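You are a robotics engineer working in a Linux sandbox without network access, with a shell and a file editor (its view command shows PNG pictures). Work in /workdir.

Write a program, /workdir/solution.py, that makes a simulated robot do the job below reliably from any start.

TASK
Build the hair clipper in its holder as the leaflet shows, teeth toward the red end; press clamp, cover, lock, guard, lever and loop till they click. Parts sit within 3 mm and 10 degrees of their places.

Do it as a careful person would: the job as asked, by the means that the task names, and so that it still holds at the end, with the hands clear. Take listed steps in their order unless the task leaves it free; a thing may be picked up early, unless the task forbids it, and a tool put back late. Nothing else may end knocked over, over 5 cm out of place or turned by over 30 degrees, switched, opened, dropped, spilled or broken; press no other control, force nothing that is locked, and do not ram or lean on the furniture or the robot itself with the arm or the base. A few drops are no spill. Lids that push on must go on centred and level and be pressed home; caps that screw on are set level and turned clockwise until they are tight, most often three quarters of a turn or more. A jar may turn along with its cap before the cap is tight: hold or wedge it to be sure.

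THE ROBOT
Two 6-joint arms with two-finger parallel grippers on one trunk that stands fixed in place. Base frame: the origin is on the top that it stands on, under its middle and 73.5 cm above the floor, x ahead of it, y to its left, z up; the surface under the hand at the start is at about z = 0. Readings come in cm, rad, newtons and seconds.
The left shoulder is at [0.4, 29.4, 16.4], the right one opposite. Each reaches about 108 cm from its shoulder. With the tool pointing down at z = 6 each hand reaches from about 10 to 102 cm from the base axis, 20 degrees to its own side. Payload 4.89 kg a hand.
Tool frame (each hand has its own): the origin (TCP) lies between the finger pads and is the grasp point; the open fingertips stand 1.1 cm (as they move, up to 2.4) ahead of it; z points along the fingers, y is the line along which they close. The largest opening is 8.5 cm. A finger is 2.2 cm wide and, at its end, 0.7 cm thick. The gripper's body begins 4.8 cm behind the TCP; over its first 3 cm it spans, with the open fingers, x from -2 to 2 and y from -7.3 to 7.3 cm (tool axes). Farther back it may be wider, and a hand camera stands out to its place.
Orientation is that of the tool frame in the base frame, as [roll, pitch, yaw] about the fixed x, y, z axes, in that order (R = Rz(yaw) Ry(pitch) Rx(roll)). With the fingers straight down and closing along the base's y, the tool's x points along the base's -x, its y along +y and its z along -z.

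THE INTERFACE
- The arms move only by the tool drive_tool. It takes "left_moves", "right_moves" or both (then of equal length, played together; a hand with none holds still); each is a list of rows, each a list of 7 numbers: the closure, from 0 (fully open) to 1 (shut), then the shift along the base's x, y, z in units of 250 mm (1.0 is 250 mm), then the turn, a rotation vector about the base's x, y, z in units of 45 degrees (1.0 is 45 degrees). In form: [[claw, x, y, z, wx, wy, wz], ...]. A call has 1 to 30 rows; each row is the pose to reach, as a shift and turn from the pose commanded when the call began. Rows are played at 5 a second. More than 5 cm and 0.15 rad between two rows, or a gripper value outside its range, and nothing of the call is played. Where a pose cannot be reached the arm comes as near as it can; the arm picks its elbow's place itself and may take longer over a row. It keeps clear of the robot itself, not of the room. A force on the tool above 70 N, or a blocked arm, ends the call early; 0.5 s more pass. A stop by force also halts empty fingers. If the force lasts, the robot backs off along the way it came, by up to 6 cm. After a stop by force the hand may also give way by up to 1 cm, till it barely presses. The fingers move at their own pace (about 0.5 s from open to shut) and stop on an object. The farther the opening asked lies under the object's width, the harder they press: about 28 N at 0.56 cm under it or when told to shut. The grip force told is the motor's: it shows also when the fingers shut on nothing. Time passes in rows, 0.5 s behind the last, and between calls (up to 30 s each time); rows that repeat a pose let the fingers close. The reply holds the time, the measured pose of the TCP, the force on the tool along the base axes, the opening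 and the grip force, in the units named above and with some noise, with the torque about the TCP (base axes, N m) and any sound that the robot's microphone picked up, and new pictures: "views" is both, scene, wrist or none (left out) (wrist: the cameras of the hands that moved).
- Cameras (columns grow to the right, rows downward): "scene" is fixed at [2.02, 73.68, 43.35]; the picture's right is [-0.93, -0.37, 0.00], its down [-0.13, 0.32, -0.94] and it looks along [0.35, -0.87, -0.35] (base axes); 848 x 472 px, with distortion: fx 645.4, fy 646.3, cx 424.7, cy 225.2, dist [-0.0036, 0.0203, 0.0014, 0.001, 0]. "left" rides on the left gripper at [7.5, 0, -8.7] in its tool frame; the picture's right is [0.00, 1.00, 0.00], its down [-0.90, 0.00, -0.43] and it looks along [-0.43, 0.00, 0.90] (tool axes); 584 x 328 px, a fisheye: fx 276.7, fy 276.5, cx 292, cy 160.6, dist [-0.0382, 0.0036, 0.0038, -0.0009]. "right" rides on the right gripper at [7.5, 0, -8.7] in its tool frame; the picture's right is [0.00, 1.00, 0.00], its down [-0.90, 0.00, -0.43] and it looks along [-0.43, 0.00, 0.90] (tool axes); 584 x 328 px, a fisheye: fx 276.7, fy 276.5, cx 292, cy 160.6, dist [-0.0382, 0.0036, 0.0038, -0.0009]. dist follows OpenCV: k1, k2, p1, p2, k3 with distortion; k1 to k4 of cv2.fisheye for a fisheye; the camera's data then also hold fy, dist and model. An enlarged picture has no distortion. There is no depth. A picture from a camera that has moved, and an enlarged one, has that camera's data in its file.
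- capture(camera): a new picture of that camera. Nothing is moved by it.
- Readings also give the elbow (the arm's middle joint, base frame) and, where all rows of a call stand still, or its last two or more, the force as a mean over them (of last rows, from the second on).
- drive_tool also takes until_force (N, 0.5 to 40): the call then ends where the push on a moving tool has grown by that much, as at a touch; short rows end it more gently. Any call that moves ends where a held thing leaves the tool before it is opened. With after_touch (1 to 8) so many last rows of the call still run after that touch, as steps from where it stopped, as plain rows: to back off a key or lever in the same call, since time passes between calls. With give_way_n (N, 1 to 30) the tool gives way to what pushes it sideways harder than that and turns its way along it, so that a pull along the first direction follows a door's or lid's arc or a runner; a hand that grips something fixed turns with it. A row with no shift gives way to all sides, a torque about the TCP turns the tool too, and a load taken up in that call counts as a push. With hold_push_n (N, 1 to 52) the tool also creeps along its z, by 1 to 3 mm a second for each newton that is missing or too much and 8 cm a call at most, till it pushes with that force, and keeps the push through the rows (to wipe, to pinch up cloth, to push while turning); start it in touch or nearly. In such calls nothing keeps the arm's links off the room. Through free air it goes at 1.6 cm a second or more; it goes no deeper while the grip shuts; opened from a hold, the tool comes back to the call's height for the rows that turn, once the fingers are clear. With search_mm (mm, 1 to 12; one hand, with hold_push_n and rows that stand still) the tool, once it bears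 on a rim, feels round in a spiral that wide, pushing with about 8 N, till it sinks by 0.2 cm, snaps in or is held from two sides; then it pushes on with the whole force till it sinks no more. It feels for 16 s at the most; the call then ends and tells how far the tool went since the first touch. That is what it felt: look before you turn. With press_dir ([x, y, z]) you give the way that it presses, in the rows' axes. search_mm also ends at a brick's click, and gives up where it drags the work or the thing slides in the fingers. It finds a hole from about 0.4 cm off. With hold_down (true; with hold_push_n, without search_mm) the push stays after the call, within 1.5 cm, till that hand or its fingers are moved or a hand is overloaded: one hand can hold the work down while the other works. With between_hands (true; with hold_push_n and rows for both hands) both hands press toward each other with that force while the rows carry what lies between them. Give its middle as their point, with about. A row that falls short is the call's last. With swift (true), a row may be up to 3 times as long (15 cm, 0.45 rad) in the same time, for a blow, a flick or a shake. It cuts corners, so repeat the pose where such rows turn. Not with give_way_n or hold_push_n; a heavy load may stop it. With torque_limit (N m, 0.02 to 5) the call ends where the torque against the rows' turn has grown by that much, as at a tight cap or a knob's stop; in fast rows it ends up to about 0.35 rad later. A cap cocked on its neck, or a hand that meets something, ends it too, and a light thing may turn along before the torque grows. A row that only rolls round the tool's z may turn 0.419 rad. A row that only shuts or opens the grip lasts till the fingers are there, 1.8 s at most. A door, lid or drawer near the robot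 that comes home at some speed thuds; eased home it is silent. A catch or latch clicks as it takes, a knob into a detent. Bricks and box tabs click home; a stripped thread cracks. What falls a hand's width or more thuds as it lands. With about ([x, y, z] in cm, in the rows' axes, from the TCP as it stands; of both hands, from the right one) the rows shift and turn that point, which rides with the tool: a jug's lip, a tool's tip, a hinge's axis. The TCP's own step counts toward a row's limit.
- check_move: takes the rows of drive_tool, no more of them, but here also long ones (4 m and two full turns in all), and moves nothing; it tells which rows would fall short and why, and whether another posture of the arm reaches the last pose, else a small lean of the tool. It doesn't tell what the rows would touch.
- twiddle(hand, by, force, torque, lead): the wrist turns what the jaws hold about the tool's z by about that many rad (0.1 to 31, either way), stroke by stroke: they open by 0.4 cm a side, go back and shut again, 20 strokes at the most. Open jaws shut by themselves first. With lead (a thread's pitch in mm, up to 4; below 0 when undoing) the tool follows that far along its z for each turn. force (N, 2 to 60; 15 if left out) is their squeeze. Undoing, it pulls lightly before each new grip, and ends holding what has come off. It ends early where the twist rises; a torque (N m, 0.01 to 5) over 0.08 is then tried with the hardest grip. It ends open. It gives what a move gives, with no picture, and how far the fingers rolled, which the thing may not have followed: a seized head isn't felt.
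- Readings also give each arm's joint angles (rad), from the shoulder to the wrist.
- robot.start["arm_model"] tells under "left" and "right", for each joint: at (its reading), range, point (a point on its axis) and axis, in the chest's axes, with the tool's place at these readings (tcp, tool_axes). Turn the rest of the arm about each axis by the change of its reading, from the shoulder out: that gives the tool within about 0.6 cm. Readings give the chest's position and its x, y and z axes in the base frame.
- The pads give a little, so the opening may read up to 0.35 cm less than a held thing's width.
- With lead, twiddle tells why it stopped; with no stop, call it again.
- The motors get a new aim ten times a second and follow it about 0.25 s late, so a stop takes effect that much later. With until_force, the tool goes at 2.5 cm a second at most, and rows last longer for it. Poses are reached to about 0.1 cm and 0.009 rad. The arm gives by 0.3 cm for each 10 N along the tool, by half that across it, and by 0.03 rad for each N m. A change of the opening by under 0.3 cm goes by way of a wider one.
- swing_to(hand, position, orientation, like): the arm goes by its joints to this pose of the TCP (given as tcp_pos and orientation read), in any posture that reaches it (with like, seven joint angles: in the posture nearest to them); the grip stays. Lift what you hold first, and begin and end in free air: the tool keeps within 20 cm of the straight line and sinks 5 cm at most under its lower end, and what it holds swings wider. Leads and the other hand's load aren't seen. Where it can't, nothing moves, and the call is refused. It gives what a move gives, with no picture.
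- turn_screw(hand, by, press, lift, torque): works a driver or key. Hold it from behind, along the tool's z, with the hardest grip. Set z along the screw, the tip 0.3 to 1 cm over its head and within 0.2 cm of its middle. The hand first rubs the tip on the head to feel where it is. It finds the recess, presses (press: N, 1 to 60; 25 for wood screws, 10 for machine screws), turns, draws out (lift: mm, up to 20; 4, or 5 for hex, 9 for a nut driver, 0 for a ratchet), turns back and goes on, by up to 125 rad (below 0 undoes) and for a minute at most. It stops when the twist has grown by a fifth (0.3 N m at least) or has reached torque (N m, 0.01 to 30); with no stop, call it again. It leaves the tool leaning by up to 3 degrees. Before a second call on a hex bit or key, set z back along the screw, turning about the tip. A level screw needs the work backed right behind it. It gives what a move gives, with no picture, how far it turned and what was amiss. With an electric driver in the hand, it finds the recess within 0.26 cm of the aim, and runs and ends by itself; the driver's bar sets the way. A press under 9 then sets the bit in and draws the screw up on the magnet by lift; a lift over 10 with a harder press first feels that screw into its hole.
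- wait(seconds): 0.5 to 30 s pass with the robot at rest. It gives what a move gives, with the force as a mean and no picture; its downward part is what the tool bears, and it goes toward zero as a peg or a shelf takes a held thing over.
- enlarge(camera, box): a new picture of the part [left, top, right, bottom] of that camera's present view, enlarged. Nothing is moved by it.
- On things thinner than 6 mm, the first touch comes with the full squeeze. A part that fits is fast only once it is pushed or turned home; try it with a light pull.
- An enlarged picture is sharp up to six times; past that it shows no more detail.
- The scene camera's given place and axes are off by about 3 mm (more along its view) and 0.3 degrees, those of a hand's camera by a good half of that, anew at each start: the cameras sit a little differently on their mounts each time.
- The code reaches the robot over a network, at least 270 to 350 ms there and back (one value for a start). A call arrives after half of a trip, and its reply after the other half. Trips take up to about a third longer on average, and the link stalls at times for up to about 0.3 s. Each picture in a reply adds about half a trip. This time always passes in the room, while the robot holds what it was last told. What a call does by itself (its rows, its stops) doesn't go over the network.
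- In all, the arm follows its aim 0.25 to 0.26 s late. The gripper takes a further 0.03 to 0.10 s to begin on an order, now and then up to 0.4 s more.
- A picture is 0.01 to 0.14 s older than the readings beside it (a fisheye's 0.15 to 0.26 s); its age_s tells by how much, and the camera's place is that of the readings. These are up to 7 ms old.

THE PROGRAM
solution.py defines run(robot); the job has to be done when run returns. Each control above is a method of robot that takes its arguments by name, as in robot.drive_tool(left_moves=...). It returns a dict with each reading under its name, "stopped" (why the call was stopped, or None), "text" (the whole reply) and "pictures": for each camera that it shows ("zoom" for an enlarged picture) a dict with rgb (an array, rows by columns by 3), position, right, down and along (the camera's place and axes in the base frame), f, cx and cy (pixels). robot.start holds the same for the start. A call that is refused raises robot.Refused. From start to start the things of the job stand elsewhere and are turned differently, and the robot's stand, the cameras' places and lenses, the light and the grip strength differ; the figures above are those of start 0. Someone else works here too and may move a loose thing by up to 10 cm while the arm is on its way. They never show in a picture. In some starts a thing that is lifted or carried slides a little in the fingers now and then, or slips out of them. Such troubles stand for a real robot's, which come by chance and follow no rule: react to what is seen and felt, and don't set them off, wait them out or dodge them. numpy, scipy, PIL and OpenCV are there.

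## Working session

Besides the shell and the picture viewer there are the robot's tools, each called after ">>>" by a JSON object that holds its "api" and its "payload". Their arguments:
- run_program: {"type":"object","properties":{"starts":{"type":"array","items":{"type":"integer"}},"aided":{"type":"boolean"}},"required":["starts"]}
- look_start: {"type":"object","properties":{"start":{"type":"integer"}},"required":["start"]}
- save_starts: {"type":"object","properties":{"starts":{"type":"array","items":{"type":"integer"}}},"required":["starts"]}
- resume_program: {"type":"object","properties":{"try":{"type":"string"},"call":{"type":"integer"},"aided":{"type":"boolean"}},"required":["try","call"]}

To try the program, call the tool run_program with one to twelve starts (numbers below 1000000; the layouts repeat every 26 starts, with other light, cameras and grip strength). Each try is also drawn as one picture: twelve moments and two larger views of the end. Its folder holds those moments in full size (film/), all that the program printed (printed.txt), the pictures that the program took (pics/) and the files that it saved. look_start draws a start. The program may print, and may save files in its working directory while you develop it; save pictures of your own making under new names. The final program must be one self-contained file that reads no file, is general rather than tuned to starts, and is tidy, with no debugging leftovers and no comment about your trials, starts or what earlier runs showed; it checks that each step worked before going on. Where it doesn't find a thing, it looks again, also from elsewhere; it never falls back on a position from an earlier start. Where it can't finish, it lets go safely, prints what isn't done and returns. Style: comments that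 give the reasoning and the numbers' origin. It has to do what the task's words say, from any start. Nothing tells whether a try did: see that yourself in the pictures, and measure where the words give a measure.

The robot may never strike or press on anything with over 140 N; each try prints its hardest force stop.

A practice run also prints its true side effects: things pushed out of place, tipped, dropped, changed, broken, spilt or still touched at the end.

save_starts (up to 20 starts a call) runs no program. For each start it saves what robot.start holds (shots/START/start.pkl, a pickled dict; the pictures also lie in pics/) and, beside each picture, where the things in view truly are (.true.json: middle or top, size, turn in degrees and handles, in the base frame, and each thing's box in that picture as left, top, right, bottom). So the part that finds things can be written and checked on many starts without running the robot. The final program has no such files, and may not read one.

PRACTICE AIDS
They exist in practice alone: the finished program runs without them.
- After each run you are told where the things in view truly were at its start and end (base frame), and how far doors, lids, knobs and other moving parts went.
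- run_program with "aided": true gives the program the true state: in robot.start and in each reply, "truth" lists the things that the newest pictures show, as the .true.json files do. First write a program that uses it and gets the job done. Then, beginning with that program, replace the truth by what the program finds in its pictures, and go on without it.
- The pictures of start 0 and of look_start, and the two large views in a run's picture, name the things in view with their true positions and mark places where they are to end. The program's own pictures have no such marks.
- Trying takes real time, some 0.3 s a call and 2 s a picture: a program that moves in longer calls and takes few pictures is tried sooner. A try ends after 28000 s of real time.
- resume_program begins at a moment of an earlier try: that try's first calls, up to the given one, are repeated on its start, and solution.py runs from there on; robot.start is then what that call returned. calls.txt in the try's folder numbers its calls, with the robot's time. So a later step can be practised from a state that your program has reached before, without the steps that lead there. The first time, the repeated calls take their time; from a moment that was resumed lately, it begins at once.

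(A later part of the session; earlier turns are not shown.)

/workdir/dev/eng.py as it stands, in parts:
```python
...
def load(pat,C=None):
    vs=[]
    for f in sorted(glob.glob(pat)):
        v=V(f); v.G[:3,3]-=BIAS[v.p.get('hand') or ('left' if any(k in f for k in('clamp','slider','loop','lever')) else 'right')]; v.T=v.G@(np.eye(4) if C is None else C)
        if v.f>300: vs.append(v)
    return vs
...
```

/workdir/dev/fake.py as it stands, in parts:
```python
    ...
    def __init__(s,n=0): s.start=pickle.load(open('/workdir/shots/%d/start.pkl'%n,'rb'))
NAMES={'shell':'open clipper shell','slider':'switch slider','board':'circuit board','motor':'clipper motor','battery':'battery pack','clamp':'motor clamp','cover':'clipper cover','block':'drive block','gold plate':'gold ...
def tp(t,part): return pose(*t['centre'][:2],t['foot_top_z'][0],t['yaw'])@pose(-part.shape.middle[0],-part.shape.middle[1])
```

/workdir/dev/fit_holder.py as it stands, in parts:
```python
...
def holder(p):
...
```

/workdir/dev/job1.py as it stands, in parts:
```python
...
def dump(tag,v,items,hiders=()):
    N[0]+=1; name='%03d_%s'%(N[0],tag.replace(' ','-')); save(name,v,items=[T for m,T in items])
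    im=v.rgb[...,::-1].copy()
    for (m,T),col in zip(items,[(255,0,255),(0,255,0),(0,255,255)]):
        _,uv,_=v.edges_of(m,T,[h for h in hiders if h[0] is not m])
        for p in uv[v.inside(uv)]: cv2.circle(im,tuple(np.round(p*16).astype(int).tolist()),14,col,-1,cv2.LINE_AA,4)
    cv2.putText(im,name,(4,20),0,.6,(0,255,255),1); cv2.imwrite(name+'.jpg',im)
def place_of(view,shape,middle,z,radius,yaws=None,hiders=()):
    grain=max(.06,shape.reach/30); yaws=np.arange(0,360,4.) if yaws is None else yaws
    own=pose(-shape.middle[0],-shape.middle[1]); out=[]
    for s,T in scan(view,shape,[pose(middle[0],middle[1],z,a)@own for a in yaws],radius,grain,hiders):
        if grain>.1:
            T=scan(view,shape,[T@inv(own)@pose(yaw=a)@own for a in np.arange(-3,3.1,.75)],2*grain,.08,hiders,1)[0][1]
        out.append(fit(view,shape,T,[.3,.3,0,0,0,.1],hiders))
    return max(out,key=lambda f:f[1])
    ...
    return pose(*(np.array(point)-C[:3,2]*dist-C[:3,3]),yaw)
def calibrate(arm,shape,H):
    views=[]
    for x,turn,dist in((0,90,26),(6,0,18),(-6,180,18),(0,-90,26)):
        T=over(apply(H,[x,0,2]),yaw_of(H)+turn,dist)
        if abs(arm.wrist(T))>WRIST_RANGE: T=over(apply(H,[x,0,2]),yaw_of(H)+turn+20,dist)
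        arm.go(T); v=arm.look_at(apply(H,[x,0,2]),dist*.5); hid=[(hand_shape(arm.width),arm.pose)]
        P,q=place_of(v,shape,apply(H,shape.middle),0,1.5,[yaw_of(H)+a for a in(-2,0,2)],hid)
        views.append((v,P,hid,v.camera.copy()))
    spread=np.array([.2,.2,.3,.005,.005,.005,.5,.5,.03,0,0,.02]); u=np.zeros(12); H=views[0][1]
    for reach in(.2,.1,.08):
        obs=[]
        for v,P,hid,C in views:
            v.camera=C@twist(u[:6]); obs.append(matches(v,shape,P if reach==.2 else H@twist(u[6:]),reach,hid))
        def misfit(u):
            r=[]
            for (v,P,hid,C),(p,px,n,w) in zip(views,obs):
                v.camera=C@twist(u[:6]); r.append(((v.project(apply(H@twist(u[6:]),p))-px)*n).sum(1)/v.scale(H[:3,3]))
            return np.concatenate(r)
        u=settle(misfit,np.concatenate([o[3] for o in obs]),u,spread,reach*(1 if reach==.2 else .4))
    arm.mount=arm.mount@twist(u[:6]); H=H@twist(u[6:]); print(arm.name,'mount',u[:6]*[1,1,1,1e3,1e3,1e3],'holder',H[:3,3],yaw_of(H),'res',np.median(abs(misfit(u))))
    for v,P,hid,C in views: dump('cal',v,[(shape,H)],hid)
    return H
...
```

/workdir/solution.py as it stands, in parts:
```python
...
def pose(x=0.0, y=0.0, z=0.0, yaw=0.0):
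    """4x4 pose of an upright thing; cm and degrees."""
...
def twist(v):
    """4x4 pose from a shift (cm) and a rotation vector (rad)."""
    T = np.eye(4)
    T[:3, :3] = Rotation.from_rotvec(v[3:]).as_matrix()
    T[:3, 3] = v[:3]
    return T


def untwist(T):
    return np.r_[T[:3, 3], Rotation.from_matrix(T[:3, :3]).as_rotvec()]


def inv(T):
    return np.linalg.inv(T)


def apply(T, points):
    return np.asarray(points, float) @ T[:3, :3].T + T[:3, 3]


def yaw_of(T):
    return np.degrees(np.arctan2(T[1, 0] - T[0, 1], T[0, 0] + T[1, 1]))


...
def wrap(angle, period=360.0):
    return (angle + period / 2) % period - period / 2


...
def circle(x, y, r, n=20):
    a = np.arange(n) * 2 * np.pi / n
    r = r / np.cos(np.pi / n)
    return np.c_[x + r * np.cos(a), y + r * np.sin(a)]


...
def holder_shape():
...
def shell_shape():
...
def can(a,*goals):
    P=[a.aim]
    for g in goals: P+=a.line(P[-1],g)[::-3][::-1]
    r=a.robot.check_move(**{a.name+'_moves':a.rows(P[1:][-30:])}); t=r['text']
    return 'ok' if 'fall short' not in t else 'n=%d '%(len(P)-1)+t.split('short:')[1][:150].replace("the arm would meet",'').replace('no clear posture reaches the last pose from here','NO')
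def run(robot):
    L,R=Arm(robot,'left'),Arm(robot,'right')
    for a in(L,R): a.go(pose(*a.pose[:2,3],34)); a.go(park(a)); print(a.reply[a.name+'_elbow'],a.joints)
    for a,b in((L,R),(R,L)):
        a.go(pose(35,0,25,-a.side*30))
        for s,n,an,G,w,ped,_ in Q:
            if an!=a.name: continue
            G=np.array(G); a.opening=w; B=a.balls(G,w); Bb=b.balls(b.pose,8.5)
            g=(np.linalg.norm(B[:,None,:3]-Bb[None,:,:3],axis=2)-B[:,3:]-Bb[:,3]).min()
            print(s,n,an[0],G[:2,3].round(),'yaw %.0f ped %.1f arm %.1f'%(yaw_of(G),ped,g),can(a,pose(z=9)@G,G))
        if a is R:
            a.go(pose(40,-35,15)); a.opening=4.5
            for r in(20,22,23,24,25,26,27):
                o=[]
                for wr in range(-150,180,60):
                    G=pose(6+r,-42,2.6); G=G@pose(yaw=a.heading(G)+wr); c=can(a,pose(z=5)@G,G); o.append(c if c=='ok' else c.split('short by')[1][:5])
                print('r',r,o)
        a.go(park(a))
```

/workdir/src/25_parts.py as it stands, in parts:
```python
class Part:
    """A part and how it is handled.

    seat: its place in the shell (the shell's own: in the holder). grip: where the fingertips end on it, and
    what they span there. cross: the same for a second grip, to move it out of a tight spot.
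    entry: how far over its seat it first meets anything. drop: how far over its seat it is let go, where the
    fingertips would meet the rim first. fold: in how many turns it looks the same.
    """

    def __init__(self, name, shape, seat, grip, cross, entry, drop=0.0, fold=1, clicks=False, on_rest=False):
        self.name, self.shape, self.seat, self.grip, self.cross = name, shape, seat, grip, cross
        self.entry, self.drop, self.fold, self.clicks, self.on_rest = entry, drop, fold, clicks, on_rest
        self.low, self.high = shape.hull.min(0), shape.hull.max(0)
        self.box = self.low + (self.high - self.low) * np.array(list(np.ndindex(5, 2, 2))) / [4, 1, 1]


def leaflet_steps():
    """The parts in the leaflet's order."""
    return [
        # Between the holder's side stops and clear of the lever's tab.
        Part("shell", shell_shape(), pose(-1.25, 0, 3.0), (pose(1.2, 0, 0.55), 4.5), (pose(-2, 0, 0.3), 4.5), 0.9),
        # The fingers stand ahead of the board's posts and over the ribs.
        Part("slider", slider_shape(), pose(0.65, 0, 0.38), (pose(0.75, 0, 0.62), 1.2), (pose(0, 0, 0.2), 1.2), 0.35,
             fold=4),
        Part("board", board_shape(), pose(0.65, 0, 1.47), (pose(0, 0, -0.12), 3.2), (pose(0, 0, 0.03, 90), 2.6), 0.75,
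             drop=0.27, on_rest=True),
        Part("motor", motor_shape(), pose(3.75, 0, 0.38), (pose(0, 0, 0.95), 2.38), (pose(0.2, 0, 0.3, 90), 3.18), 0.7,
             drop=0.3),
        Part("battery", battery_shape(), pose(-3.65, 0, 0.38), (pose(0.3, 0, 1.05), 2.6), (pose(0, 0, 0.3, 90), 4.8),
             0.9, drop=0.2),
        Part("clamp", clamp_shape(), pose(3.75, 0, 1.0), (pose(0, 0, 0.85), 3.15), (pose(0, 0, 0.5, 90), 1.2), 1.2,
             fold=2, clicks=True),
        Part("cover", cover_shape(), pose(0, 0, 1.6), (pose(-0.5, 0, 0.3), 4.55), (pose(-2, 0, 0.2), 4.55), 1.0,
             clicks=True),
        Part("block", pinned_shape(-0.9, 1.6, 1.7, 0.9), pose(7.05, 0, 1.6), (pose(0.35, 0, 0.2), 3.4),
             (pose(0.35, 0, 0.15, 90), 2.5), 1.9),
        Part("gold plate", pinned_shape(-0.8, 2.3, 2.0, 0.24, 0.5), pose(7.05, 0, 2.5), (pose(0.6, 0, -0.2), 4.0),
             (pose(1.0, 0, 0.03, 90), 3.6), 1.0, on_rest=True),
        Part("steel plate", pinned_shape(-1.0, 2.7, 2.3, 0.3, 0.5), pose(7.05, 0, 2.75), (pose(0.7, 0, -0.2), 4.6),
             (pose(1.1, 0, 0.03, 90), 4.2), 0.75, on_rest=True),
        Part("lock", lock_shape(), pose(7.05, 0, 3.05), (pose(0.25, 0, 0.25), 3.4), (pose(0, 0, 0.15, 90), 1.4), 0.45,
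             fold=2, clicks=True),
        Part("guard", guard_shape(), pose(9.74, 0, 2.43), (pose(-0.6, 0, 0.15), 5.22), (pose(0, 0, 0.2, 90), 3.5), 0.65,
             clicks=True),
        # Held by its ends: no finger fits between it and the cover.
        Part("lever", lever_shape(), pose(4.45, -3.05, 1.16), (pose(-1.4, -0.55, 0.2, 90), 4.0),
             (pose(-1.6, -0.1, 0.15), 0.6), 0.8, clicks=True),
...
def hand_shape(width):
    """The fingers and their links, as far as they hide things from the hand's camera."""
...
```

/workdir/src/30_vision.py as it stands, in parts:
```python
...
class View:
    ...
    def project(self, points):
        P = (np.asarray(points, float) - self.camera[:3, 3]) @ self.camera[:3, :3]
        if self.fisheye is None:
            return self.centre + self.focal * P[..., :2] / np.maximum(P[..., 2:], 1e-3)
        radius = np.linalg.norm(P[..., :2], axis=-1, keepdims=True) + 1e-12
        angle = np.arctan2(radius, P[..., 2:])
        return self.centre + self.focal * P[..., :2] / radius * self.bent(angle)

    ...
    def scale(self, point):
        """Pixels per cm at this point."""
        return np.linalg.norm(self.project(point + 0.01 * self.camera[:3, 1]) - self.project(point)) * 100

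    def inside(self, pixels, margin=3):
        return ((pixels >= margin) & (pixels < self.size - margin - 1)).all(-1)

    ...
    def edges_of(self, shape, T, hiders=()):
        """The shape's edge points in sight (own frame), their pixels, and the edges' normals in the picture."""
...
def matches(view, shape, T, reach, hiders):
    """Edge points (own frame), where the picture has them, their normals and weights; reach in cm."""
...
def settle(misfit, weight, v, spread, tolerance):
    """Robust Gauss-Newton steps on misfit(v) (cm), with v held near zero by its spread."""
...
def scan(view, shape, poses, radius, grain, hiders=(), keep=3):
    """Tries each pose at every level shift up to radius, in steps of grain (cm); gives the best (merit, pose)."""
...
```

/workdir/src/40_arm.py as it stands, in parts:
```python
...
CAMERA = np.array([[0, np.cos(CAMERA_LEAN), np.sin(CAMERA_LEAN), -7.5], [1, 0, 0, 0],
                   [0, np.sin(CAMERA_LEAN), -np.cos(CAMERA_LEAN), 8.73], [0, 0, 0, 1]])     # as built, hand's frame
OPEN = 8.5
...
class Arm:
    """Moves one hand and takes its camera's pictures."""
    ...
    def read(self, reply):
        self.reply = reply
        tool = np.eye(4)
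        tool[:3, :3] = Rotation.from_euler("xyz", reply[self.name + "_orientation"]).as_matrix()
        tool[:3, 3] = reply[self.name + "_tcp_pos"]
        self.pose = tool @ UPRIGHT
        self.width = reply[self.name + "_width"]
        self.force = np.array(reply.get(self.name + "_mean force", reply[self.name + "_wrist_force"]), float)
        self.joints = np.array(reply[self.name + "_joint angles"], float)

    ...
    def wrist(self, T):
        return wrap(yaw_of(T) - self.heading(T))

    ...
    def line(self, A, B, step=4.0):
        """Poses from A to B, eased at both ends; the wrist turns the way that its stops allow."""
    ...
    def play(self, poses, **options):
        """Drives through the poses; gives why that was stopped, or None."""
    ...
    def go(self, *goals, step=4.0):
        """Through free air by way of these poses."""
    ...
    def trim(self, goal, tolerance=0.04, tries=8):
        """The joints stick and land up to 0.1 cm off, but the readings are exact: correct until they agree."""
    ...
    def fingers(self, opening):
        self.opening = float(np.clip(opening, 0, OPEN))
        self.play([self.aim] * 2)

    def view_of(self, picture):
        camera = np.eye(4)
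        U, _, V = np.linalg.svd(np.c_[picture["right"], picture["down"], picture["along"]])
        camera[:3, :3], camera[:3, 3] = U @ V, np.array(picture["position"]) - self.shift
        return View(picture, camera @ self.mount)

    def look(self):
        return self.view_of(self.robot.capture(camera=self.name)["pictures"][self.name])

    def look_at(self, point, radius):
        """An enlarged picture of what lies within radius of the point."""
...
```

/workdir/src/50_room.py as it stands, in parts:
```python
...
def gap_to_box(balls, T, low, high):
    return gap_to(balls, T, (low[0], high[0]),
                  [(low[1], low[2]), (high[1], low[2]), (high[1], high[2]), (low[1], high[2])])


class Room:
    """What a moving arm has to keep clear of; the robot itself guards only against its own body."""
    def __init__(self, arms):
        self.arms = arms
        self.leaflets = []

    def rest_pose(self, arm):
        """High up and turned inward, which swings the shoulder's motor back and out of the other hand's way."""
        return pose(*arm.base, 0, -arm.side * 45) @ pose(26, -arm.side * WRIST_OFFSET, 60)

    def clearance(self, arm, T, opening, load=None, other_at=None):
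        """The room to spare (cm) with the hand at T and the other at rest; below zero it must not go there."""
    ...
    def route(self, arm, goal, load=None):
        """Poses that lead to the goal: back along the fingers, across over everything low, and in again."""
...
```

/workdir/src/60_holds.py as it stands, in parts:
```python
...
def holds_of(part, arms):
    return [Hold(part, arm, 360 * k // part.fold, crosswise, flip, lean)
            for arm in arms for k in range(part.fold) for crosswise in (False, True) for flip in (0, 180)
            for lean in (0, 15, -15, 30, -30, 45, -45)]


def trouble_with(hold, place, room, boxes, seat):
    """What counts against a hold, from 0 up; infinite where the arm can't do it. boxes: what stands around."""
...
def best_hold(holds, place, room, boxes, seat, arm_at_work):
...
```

```bash
cd /workdir && python3 - <<'E'
p='/workdir/src/25_parts.py'; s=open(p).read()
s=s.replace('Part("shell", shell_shape(), pose(-1.25, 0, 3.0),','Part("shell", shell_shape(), pose(),')
s=s.replace("seat: its place in the shell (the shell's own: in the holder). grip","seat: its place in the shell. grip")
s=s.replace('class Part:','SHELL_IN_HOLDER = pose(-1.23, 0, 3.0)\n\n\nclass Part:')
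open(p,'w').write(s)
p='/workdir/src/30_vision.py'; s=open(p).read()
s+='''def place_of(view, shape, near, radius, turns, hiders=()):
    """The upright shape's best fit within radius of the pose near, turned about its middle by one of the turns."""
    grain, own = max(0.06, shape.reach / 30), pose(*shape.middle[:2])
    fits = []
    for _, T in scan(view, shape, [near @ own @ pose(yaw=a) @ inv(own) for a in turns], radius, grain, hiders):
        if grain > 0.1:
            closer = [T @ own @ pose(yaw=a) @ inv(own) for a in np.arange(-3, 3.1, 0.75)]
            T = scan(view, shape, closer, 2 * grain, 0.08, hiders, 1)[0][1]
        fits.append(fit(view, shape, T, [0.3, 0.3, 0, 0, 0, 0.1], hiders))
    return max(fits, key=lambda f: f[1], default=(near, 0.0))


'''
open(p,'w').write(s)
p='/workdir/src/40_arm.py'; s=open(p).read()
s=s.replace('''    def view_of(self, picture):''','''    def can_reach(self, goal):
        rows = self.rows(self.line(self.aim, goal))
        return "fall short" not in self.robot.check_move(**{self.name + "_moves": rows})["text"]

    def advance(self, way, force, step=0.15):
        """Moves by way (base axes) until the push has grown by force; tells whether it has. The stop comes
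        0.25 s late, which with rows of 0.15 cm is 0.19 cm or 6 N."""
        count = int(np.ceil(np.linalg.norm(way) / step))
        return self.play([pose(*(np.array(way) * k / count)) @ self.aim for k in range(1, count + 1)],
                         until_force=force) is not None

    def hider(self):
        return hand_shape(self.width), self.pose

    def view_of(self, picture):''')
open(p,'w').write(s)
E
cat > src/80_job.py <<'E'
# ---------------------------------------------------------------- the job

ALL_ROUND = np.arange(0, 360, 4.0)
SQUEEZE = 0.8           # the fingers are asked this far under the part's width, for their full force
FOUND = 0.35            # the least share of a part's edges that counts as seeing it


class Failed(Exception):
    """A step did not work."""


def camera_over(point, yaw, distance):
    """The upright hand's pose that has the point in the middle of its camera's picture."""
    camera = pose(yaw=yaw) @ CAMERA
    return pose(*(point - camera[:3, 2] * distance - camera[:3, 3]), yaw)


class Job:
    def __init__(self, robot):
        self.robot = robot
        self.arms = [Arm(robot, "left"), Arm(robot, "right")]
        self.arm = self.arms[0]
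        self.room = Room(self.arms)
        self.parts = leaflet_steps()
        self.holder = holder_shape()
        self.holder_at = None
        self.shell_in_holder = SHELL_IN_HOLDER
        self.calibrated = set()
        self.built = []
        self.lying = {}     # where the parts on the table were last seen

    def seat_of(self, part):
        return self.holder_at @ self.shell_in_holder @ part.seat

    def travel(self, goal, load=None):
        self.arm.go(*self.room.route(self.arm, goal, load), step=4.0 if load is None else 3.0)

    def use(self, arm):
        """One arm works while the other rests."""
        if arm is not self.arm:
            self.travel(self.room.rest_pose(self.arm))
            self.arm = arm

    def calibrate(self):
        """Finds how the camera sits on its mount, and the holder's exact place, from four sides of the holder."""
        arm, views = self.arm, []
        arm.opening = OPEN
        sides = [(camera_over(apply(self.holder_at, [x, 0, 2]), yaw_of(self.holder_at) + turn, distance), x, distance)
                 for x, turn, distance in ((0, 90, 26), (6, 0, 18), (-6, 180, 18), (0, -90, 26))]
        for T, x, distance in sorted(sides, key=lambda side: arm.wrist(side[0]) * -arm.side):
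            point = apply(self.holder_at, [x, 0, 2])
            options = [camera_over(point, yaw_of(T) + turn, distance + more) for more in (0, 8) for turn in (0, 25, -25)]
            self.travel(max(options, key=lambda T: min(1, self.room.clearance(arm, T, OPEN))))
            view, hiders = arm.look_at(point, distance / 2), [arm.hider()]
            views.append((view, view.camera, hiders, place_of(view, self.holder, self.holder_at, 1.5, (-2, 0, 2), hiders)[0]))
        # The mount is off by about 0.15 cm and 3 mrad; the holder stands level on the table.
        spread, u = np.array([0.2, 0.2, 0.3, 0.005, 0.005, 0.005, 0.5, 0.5, 0.03, 0, 0, 0.02]), np.zeros(12)
        start = views[0][3]

        def misfit(u):
            misses = []
            for (view, camera, _, _), (points, pixels, normals, _) in zip(views, seen):
                view.camera = camera @ twist(u[:6])
                miss = view.project(apply(start @ twist(u[6:]), points)) - pixels
                misses.append((miss * normals).sum(1) / view.scale(start[:3, 3]))
            return np.concatenate(misses)
        for first, reach, tolerance in ((True, 0.1, 0.2), (False, 0.1, 0.04), (False, 0.08, 0.03)):
            seen = []
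            for view, camera, hiders, alone in views:
                view.camera = camera @ twist(u[:6])
                seen.append(matches(view, self.holder, alone if first else start @ twist(u[6:]), reach, hiders))
            u = settle(misfit, np.concatenate([s[3] for s in seen]), u, spread, tolerance)
        arm.mount, self.holder_at = arm.mount @ twist(u[:6]), start @ twist(u[6:])

    def boxes_around(self, part):
        boxes = [(T, other.low, other.high) for other, T in self.lying.items() if other is not part]
        boxes.append((self.holder_at, (-11.5, -4.5, 0), (11.5, 4.5, 1.2)))
        return boxes + [(self.holder_at, (-11.5, -3.5, 0), (10.5, 3, BUILT_HEIGHT))]

    def choose(self, part, holds):
        hold = best_hold(holds, self.lying[part], self.room, self.boxes_around(part), self.seat_of(part), self.arm)
        if hold is None:
            raise Failed("no hand can get at it")
        return hold

    def pick(self, part):
        """Takes the part from the table; gives the hold and the part's pose in the hand."""
        holds, hold = holds_of(part, self.arms), None
        for _ in range(8):
            if part not in self.lying:
                self.search(part)
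            hold = self.choose(part, holds)
            self.use(hold.arm)
            arm = self.arm
            arm.opening = min(OPEN, hold.width + 3)
            self.travel(hold.hand(self.lying[part]) @ pose(z=LOOK_HEIGHT))
            if not self.recognise(part):
                continue
            hold = self.choose(part, holds)
            if hold.arm is not arm:
                continue
            arm.opening = hold.width + SPARE_OPENING
            above = part.high[2] - hold.tips[2, 3] + 0.3
            self.travel(hold.hand(self.lying[part]) @ pose(z=above + 1.2))
            if not arm.can_reach(hold.hand(self.lying[part])):
                holds = [other for other in holds if other.key != hold.key]
                continue
            held = self.grasp(part, hold, above)
            if held is not None:
                return hold, held
        raise Failed("it could not be picked up")

    def recognise(self, part):
        """Looks at where the part was last seen, and notes where it lies now."""
        T = self.lying.pop(part)
        view = self.arm.look_at(apply(T, part.shape.middle), part.shape.reach + 2)
        T, quality = place_of(view, part.shape, T, 2, ALL_ROUND, [self.arm.hider()])
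        if quality > FOUND:
            self.lying[part] = T
        return quality > FOUND

    def close_view(self, part, T):
        return self.arm.look_at(apply(T, part.shape.middle), min(7, part.shape.reach + 1))

    def grasp(self, part, hold, above):
        """From just over the part: a last look, down and close. Gives its pose in the hand, or None."""
        arm, T = self.arm, self.lying[part]
        T, quality = fit(self.close_view(part, T), part.shape, T, [0.2, 0.2, 0, 0, 0, 0.05], [arm.hider()])
        if quality < FOUND:
            return None
        hand = hold.hand(T)
        arm.go(hand @ pose(z=above))
        arm.trim(hand @ pose(z=above), 0.07)
        arm.advance(hand[:3, 3] - arm.pose[:3, 3], 5, 0.4)
        if np.linalg.norm(hand[:3, 3] - arm.pose[:3, 3]) > 0.3:
            return None
        arm.trim(hand, 0.06, 4)
        arm.fingers(hold.width - SQUEEZE)
        if not self.holding(hold):
            arm.fingers(hold.width + SPARE_OPENING)
            return None
        del self.lying[part]
        # The pads have centred and squared it; it still lies at its level.
        grip = hold.grip(T)
        square = arm.pose @ inv(grip)
        square = pose(*square[:2, 3], T[2, 3], yaw_of(square))
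        T, _ = fit(self.close_view(part, square), part.shape, square, [0.1, 0.1, 0, 0, 0, 0.02], [arm.hider()])
        return inv(arm.pose) @ T

    def holding(self, hold):
        return abs(self.arm.width - hold.width) < 0.35

    def site(self, view, hiders):
        """Where this picture has the holder and the shell. Taken from the same picture as the part in the hand,
        what is left of the camera's error drops out between them."""
        shell = self.parts[0]
        hiders = hiders + [(part.shape, self.seat_of(part)) for part in self.built[1:]]
        in_holder = [(shell.shape, self.seat_of(shell))] if self.built else []
        H, _ = fit(view, self.holder, self.holder_at, [0.05, 0.05, 0, 0, 0, 0.003], hiders + in_holder)
        S = H @ self.shell_in_holder
        if self.built:
            S, _ = fit(view, shell.shape, S, [0.05, 0.05, 0, 0, 0, 0.005], hiders)
        return H, S

    def site_view(self, part, point):
        return self.arm.look_at(point, 6.5 if part.shape.reach > 5 else 4.5)

    def build_in(self, part):
        hold, held = self.pick(part)
        while not hold.direct:
            self.move_aside(part, hold, held)
            hold, held = self.pick(part)
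        arm = self.arm
        self.travel(pose(z=part.entry + 1.5) @ self.seat_of(part) @ inv(held), apply(held, part.box))
        self.insert(part, hold, held)
        self.check(part)

    def check(self, part):
        arm = self.arm
        view, hiders = self.site_view(part, apply(self.seat_of(part), part.shape.middle)), [arm.hider()]
        self.built.append(part)
        H, S = self.site(view, hiders)
        self.shell_in_holder = inv(H) @ S
        T, quality = fit(view, part.shape, S @ part.seat, [0.15, 0.15, 0, 0.02, 0.02, 0.05], hiders)
        print("  seated", untwist(inv(S @ part.seat) @ T), quality, "shell", untwist(self.shell_in_holder)[[0, 1, 5]])

    def move_aside(self, part, hold, held):
        """Sets the part down on a free spot from which its own grip can take it."""
        arm, boxes, lean = self.arm, self.boxes_around(part), pose(yaw=-yaw_of(self.arm.pose @ held)) @ self.arm.pose
        direct = [other for other in holds_of(part, self.arms) if other.direct]
        own = pose(*part.shape.middle[:2])
        spots = [pose(x, y, 0, yaw_of(arm.pose @ held) + turn) @ inv(own)
                 for x in range(14, 46, 3) for y in range(-30, 31, 3) for turn in (0, 45, -45, 90, -90)]
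        spots.sort(key=lambda T: np.linalg.norm((T - arm.pose)[:2, 3]) + abs(wrap(yaw_of(T @ inv(held) @ inv(arm.pose)))) / 30)
        for T in spots:
            balls = np.c_[apply(T, part.box), np.full(len(part.box), 3.0)]
            if all(gap_to_box(balls, *box) > 0 for box in boxes) and trouble_with(hold, T @ inv(hold.turn), self.room, boxes, None) == 0 \
                    and any(trouble_with(other, T, self.room, boxes, self.seat_of(part)) == 0 and not other.cost for other in direct):
                break
        else:
            raise Failed("there is no free spot to take it anew")
        self.travel(pose(z=0.6) @ T @ inv(held), apply(held, part.box))
        arm.advance([0, 0, -1.0], 3)
        arm.fingers(hold.width + SPARE_OPENING)
        self.lying[part] = T

    def run(self):
        self.survey()
        for part in self.parts[len(self.built):]:
            self.build_in(part)
        self.travel(self.room.rest_pose(self.arm))


def run(robot):
    Job(robot).run()
E
cat > dev/hooks.py <<'E'
import pickle, time, json, sys, os
np.set_printoptions(precision=3,suppress=True,linewidth=200)
NAMES={'shell':'open clipper shell','slider':'switch slider','board':'circuit board','motor':'clipper motor','battery':'battery pack','clamp':'motor clamp','cover':'clipper cover','block':'drive block','gold plate':'gold comb plate','steel plate':'steel comb plate','lock':'plate lock','guard':'grey guard comb','lever':'taper lever','loop':'hanging loop'}
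D=dict(n=0,part='-',view=None,items=[],truth={},t=0,resume=None,calls=0)
def save(name,v,**extra):
    d=dict(png=cv2.imencode('.png',v.rgb)[1],f=v.focal[0],fy=v.focal[1],cx=v.centre[0],cy=v.centre[1],camera=v.camera,**extra)
    if v.fisheye is not None: d.update(model='fisheye',dist=v.fisheye)
    pickle.dump(d,open(name+'.pkl','wb'))
def flush():
    v=D['view']
    if v is None: return
    im=v.rgb[...,::-1].copy(); items=list({id(m):(m,T,h,q) for m,T,h,q in sorted(D['items'],key=lambda i:i[3])}.values())
    for (m,T,h,q),col in zip(items,[(255,0,255),(0,255,0),(0,255,255),(255,255,0)]*9):
        _,uv,_=v.edges_of(m,T,h)
        for p in uv[v.inside(uv)]: cv2.circle(im,tuple(np.round(p*16).astype(int).tolist()),12,col,-1,cv2.LINE_AA,4)
    cv2.putText(im,v.tag+' '+' '.join('%.2f'%i[3] for i in items),(4,20),0,.6,(0,255,255),1); cv2.imwrite(v.tag+'.jpg',im)
    save(v.tag,v,items=[(getattr(m,'name',''),T,q) for m,T,h,q in items],**v.extra); D.update(view=None,items=[])
_view_of=Arm.view_of
def view_of(self,picture):
    flush(); v=_view_of(self,picture); D['n']+=1; f=sys._getframe(2)
    while f.f_code.co_name in('close_view','site_view','look_at','look'): f=f.f_back
    v.tag='%03d_%s_%s'%(D['n'],D['part'].replace(' ','-'),f.f_code.co_name); D['view']=v
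    v.extra=dict(hand=self.pose.copy(),width=self.width,truth=dict(D['truth']),arm=self.name); return v
Arm.view_of=view_of
_fit=fit
def fit(view,shape,start,spread,hiders=(),*a,**k):
    T,q=_fit(view,shape,start,spread,hiders,*a,**k)
    if view is D['view']: D['items'].append((shape,T,list(hiders),q))
    return T,q
class Proxy:
    def __init__(s,r): s.r=r; s.start=r.start; s.Refused=r.Refused; s.note(r.start)
    def note(s,rep):
        for t in rep.get('truth') or []: D['truth'][t['name']]=t
        D['t']=rep.get('time',D['t'])
    def __getattr__(s,name):
        def call(**k):
            rep=getattr(s.r,name)(**k); s.note(rep); D['calls']+=1
            extra=[l for l in rep['text'].split('\n') if l and not l.startswith(('left_','right_','chest','time','picture')) and 'joints allow' not in l]
            if name not in('enlarge','capture') and extra and not(name=='check_move' and 'fall short' not in rep['text']):
                a='left' if 'left_moves' in k or k.get('hand')=='left' else 'right'
                print('      [%.0f %s]'%(D['t'],name),' '.join(extra).replace("the force on the tool changed by as much as was asked; the commanded pose now lies on the row's line, as far along as the tool got",'TOUCH')[:330],rep.get(a+'_wrist_force'),rep.get(a+'_width'))
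            return rep
        return call
_init=Job.__init__
def init(self,robot):
    if D['resume']:
        st=pickle.load(open(D['resume'],'rb')); px=Proxy(robot); now=px.start; px.start=st['start']; _init(self,px)
        for a,(aim,op,mount) in zip(self.arms,st['arms']): a.read(now); a.aim,a.opening,a.mount=aim,op,mount
        self.arm=self.arms[st['arm']]; self.room.leaflets=st['leaflets']; self.holder_at=st['H']; self.shell_in_holder=st['S']
        self.built=self.parts[:st['built']]; self.lying={p:st['lying'][p.name] for p in self.parts if p.name in st['lying']}; D['calls']=st['calls']
        self.__dict__.update(st['more']); self.survey=lambda:None
    else: _init(self,Proxy(robot))
    for p in self.parts: p.shape.name=p.name
    self.holder.name='holder'
Job.__init__=init
_build_in=Job.build_in
def build_in(self,part):
    D['part']=part.name; print('==',part.name,'t %.0f call %d'%(D['t'],D['calls']),'cpu %.0f'%time.process_time())
    pickle.dump(dict(start=self.robot.start,arms=[(a.aim,a.opening,a.mount) for a in self.arms],arm=self.arms.index(self.arm),leaflets=self.room.leaflets,H=self.holder_at,S=self.shell_in_holder,
        built=len(self.built),lying={p.name:T for p,T in self.lying.items()},calls=D['calls'],more={k:getattr(self,k) for k in('others','colours') if hasattr(self,k)}),open('state_%s.pkl'%part.name.replace(' ','-'),'wb'))
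    try: return _build_in(self,part)
    finally:
        flush(); t=D['truth'].get(NAMES[part.name])
        if t: print('  truth in seat',(apply(inv(self.seat_of(part)),t['centre'])-part.shape.middle).round(2),'yaw %.0f'%wrap(t['yaw']-yaw_of(self.seat_of(part))),'tilt',t['tilt'],t['foot_top_z'])
Job.build_in=build_in
def wrapm(cls,name,show):
    f=getattr(cls,name)
    def g(self,*a,**k):
        r=f(self,*a,**k); show(self,r,*a); return r
    setattr(cls,name,g)
wrapm(Job,'calibrate',lambda s,r:print('  mount',s.arm.name,untwist(s.arm.mount)*[1,1,1,1e3,1e3,1e3],'holder',s.holder_at[:3,3],yaw_of(s.holder_at)))
wrapm(Job,'grasp',lambda s,r,p,h,a:print('  grasp',h.key,'w',s.arm.width,None if r is None else untwist(h.grip(s.arm.pose@r)@r)))
E
cat > dev/aid.py <<'E'
def tp(t,part): return pose(*t['centre'][:2],t['foot_top_z'][0],t['yaw'])@pose(-part.shape.middle[0],-part.shape.middle[1])
def survey(self):
    for a in self.arms: a.go(pose(*a.pose[:2,3],max(34,a.pose[2,3])))
    T=D['truth']; lf=T['clipper leaflet']
    self.room.leaflets=[pose(*t['centre'][:2],0,t['yaw']) for n,t in T.items() if 'leaflet' in n]
    self.holder_at=pose(lf['centre'][0]-26,lf['centre'][1],0,-90)
    self.lying={p:tp(T[NAMES[p.name]],p) for p in self.parts if NAMES[p.name] in T}
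    self.use(self.arms[1]); self.calibrate(); self.use(self.arms[0]); self.calibrate()
def search(self,part):
    self.arm.look(); self.lying[part]=tp(D['truth'][NAMES[part.name]],part); print('  search',D['truth'][NAMES[part.name]])
Job.survey=survey; Job.search=search
E
cat > dev/exp1.py <<'E'
def insert(self,part,hold,held):
    arm=self.arm
    for attempt in range(3):
        view=self.site_view(part,apply(arm.pose@held,part.shape.middle)-[0,0,1])
        T,q=fit(view,part.shape,arm.pose@held,[.1,.1,0,0,0,.02],[arm.hider()]); print('  held change',untwist(inv(held)@inv(arm.pose)@T),'q %.2f'%q); held=inv(arm.pose)@T
        H,S=self.site(view,[arm.hider(),(part.shape,T)]); print('  site change',untwist(inv(self.holder_at)@H)[[0,1,5]],untwist(inv(self.seat_of(self.parts[0]))@S)[[0,1,5]])
        goal=S@part.seat@inv(held); above=pose(z=part.entry+.25)@goal
        def say(tag): print('   ',tag,'off',(inv(S)[:3,:3]@(arm.pose-goal)[:3,3]),'F',arm.force,'w',arm.width); return arm.pose[2,3]-goal[2,3]
        arm.go(above); arm.trim(above); say('above')
        arm.advance([0,0,-part.entry-.5],3); gap=say('touch')
        if gap>part.drop+.15 and not part.clicks:
            arm.play([arm.aim]*3,hold_push_n=8,search_mm=2); arm.aim=arm.pose.copy(); gap=say('search')
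        if part.clicks:
            for f in(8,14,20,28):
                arm.advance([0,0,-1.8],f,.1); gap=say('press %d'%f)
                if 'click' in arm.reply['text']: break
            if 'click' in arm.reply['text']: break
            arm.play([arm.aim]*3,hold_push_n=15,search_mm=2); arm.aim=arm.pose.copy(); gap=say('search')
            if 'click' in arm.reply['text']: break
        elif gap<part.drop+.15: break
        arm.go(pose(z=part.entry+1.5)@goal)
    arm.fingers(hold.width+.6); say('open')
    arm.go(pose(z=2)@arm.aim); arm.opening=OPEN; arm.go(pose(z=2.5)@arm.aim)
Job.insert=insert
E
cat > mk <<'E'
#!/bin/bash
# mk hooks aid exp1 : builds solution.py from the sources and these dev files
cd /workdir; cat src/*.py > solution.py; for f in "$@"; do if [ -f dev/$f.py ]; then cat dev/$f.py; else echo "$f"; fi >> solution.py; done; python3 -m py_compile solution.py; rm -rf __pycache__
E
chmod +x mk; ./mk hooks aid exp1
```

```text
(no output)
```

>>> {"api": "run_program", "payload": {"starts": [0], "aided": true}}

```text
start 0: the program crashed; ended at 1026 s after 508 calls; force stops 0; side effects: clip cover is still touched; clip loop is still touched; picture: runs/014_start0/film.png
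truly, at the start (base frame, cm): open clipper shell middle [52.5, 25.4, 1.7], turned -164.0 degrees; switch slider middle [35.3, 14.6, 0.9], turned -106.0 degrees; circuit board middle [21.4, -25.0, 2.0], turned -73.0 degrees; battery pack middle [26.3, -14.7, 1.0], turned 99.0 degrees; clipper motor middle [44.0, -10.0, 0.9], turned -25.0 degrees; drive block middle [18.1, -10.9, 0.5], turned -77.0 degrees; gold comb plate middle [23.1, -30.4, 1.5], turned -73.0 degrees; steel comb plate middle [25.1, -36.9, 1.6], turned -73.0 degrees; motor clamp middle [31.2, 7.5, 0.8], turned -18.0 degrees; clipper cover middle [41.1, -36.8, 1.0], turned -123.0 degrees; plate lock middle [29.5, -47.7, 0.5], turned -117.0 degrees; grey guard comb middle [45.3, -23.8, 0.9], turned 85.0 degrees; taper lever middle [33.1, 22.4, 0.6], turned -147.0 degrees; hanging loop middle [20.6, 19.3, 0.5], turned 55.0 degrees; clipper leaflet middle [60.9, -9.5, 13.3], turned -90.0 degrees; ribbed rest middle [23.4, -31.3, 0.7], turned -73.0 degrees
truly, at the end (base frame, cm): open clipper shell middle [34.2, -6.4, 5.3], turned -75.0 degrees; switch slider middle [35.1, -6.9, 5.0], turned -166.0 degrees; circuit board middle [35.0, -6.9, 5.6], turned -76.0 degrees; battery pack middle [34.0, -2.7, 5.0], turned -75.0 degrees; clipper motor middle [35.9, -10.1, 5.0], turned -76.0 degrees; drive block middle [36.8, -13.4, 5.8], turned -75.0 degrees; gold comb plate middle [36.9, -14.1, 6.3], turned -75.0 degrees; steel comb plate middle [36.9, -14.2, 6.6], turned -75.0 degrees; motor clamp middle [35.9, -9.9, 5.5], turned 105.0 degrees; clipper cover middle [34.7, -5.7, 6.2], turned -74.0 degrees; plate lock middle [46.7, -11.2, 0.5], turned 81.0 degrees; grey guard comb middle [37.3, -15.6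, 6.9], turned -75.0 degrees; taper lever middle [18.7, -10.9, 0.5], turned 84.0 degrees; hanging loop middle [35.2, 0.7, 7.5], turned -90.0 degrees; clipper leaflet middle [60.9, -9.5, 13.3], turned -90.0 degrees; ribbed rest middle [23.4, -31.3, 0.7], turned -73.0 degrees
-1.1   0.67  7.87] w 4.0
  held change [-0.001 -0.001  0.     0.     0.     0.004] q 0.73
  site change [-0.012  0.035  0.001] [-0.018  0.068  0.002]
    above off [-0.004  0.021  1.056] F [-0.3 -0.4  1.1] w 4.0
    touch off [-0.024  0.011 -0.284] F [-0.4  0.4  1.3] w 4.0
      [967 drive_tool] stopped in row 13 (left hand): TOUCH [0.3, -0.3, 0.2] 4.0
    press 8 off [-0.044 -0.019 -1.324] F [ 0.3 -0.3  0.2] w 4.0
      [969 drive_tool] stopped in row 8 (left hand): TOUCH [-0.4, -0.1, 0.8] 4.0
    press 14 off [-0.034 -0.029 -1.324] F [-0.4 -0.1  0.8] w 4.0
      [972 drive_tool] stopped in row 9 (left hand): TOUCH [0.3, 1.1, 1.2] 4.0
    press 20 off [-0.034 -0.039 -1.334] F [0.3 1.1 1.2] w 4.0
      [975 drive_tool] stopped in row 12 (left hand): TOUCH [-1.0, 0.4, 1.5] 4.0
    press 28 off [-0.034 -0.059 -1.334] F [-1.   0.4  1.5] w 4.0
      [993 drive_tool] the left tool went since the first touch: [0.04, 0.54, 0.01] [-2.0, -4.7, 9.5] 4.0
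    search off [-0.564  0.011 -1.314] F [-0.5   0.08  7.95] w 4.0
    open off [-0.104 -0.079  2.106] F [-0.12 -0.26  0.28] w 4.59
  seated [ 0.021 -0.027  0.     0.003  0.002 -0.035] 0.12606305549910898 shell [-1.348 -0.08  -0.002]
  truth in seat [ -0.28 -13.09  -4.18] yaw 174 tilt 177 [-0.2, 1.1]
== loop t 998 call 491 cpu 24
  grasp ('left', False, 0, 0) w 1.99 [-0.069 -0.03   0.045 -0.006 -0.002 -0.   ]
  held change [ 0.012  0.053  0.     0.    -0.     0.   ] q 0.59
  site change [ 0.019 -0.01   0.001] [ 0.015 -0.009  0.001]
  truth in seat [0.04 0.24 2.9 ] yaw 0 tilt 7 [6.9, 8.1]
Traceback (most recent call last):
  File "solution.py", line 1120, in run
    Job(robot).run()
    ~~~~~~~~~~~~~~^^
  File "solution.py", line 1115, in run
    self.build_in(part)
    ~~~~~~~~~~~~~^^^^^^
  File "solution.py", line 1181, in build_in
    try: return _build_in(self,part)
                ~~~~~~~~~^^^^^^^^^^^
  File "solution.py", line 1080, in build_in
    self.insert(part, hold, held)
    ~~~~~~~~~~~^^^^^^^^^^^^^^^^^^
  File "solution.py", line 1212, in insert
    arm.go(above); arm.trim(above); say('above')
    ~~~~~~^^^^^^^
  File "solution.py", line 713, in go
    raise Stopped(f"the {self.name} hand did not get where it should: {why}")
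<run_path>.Stopped: the left hand did not get where it should: None
```

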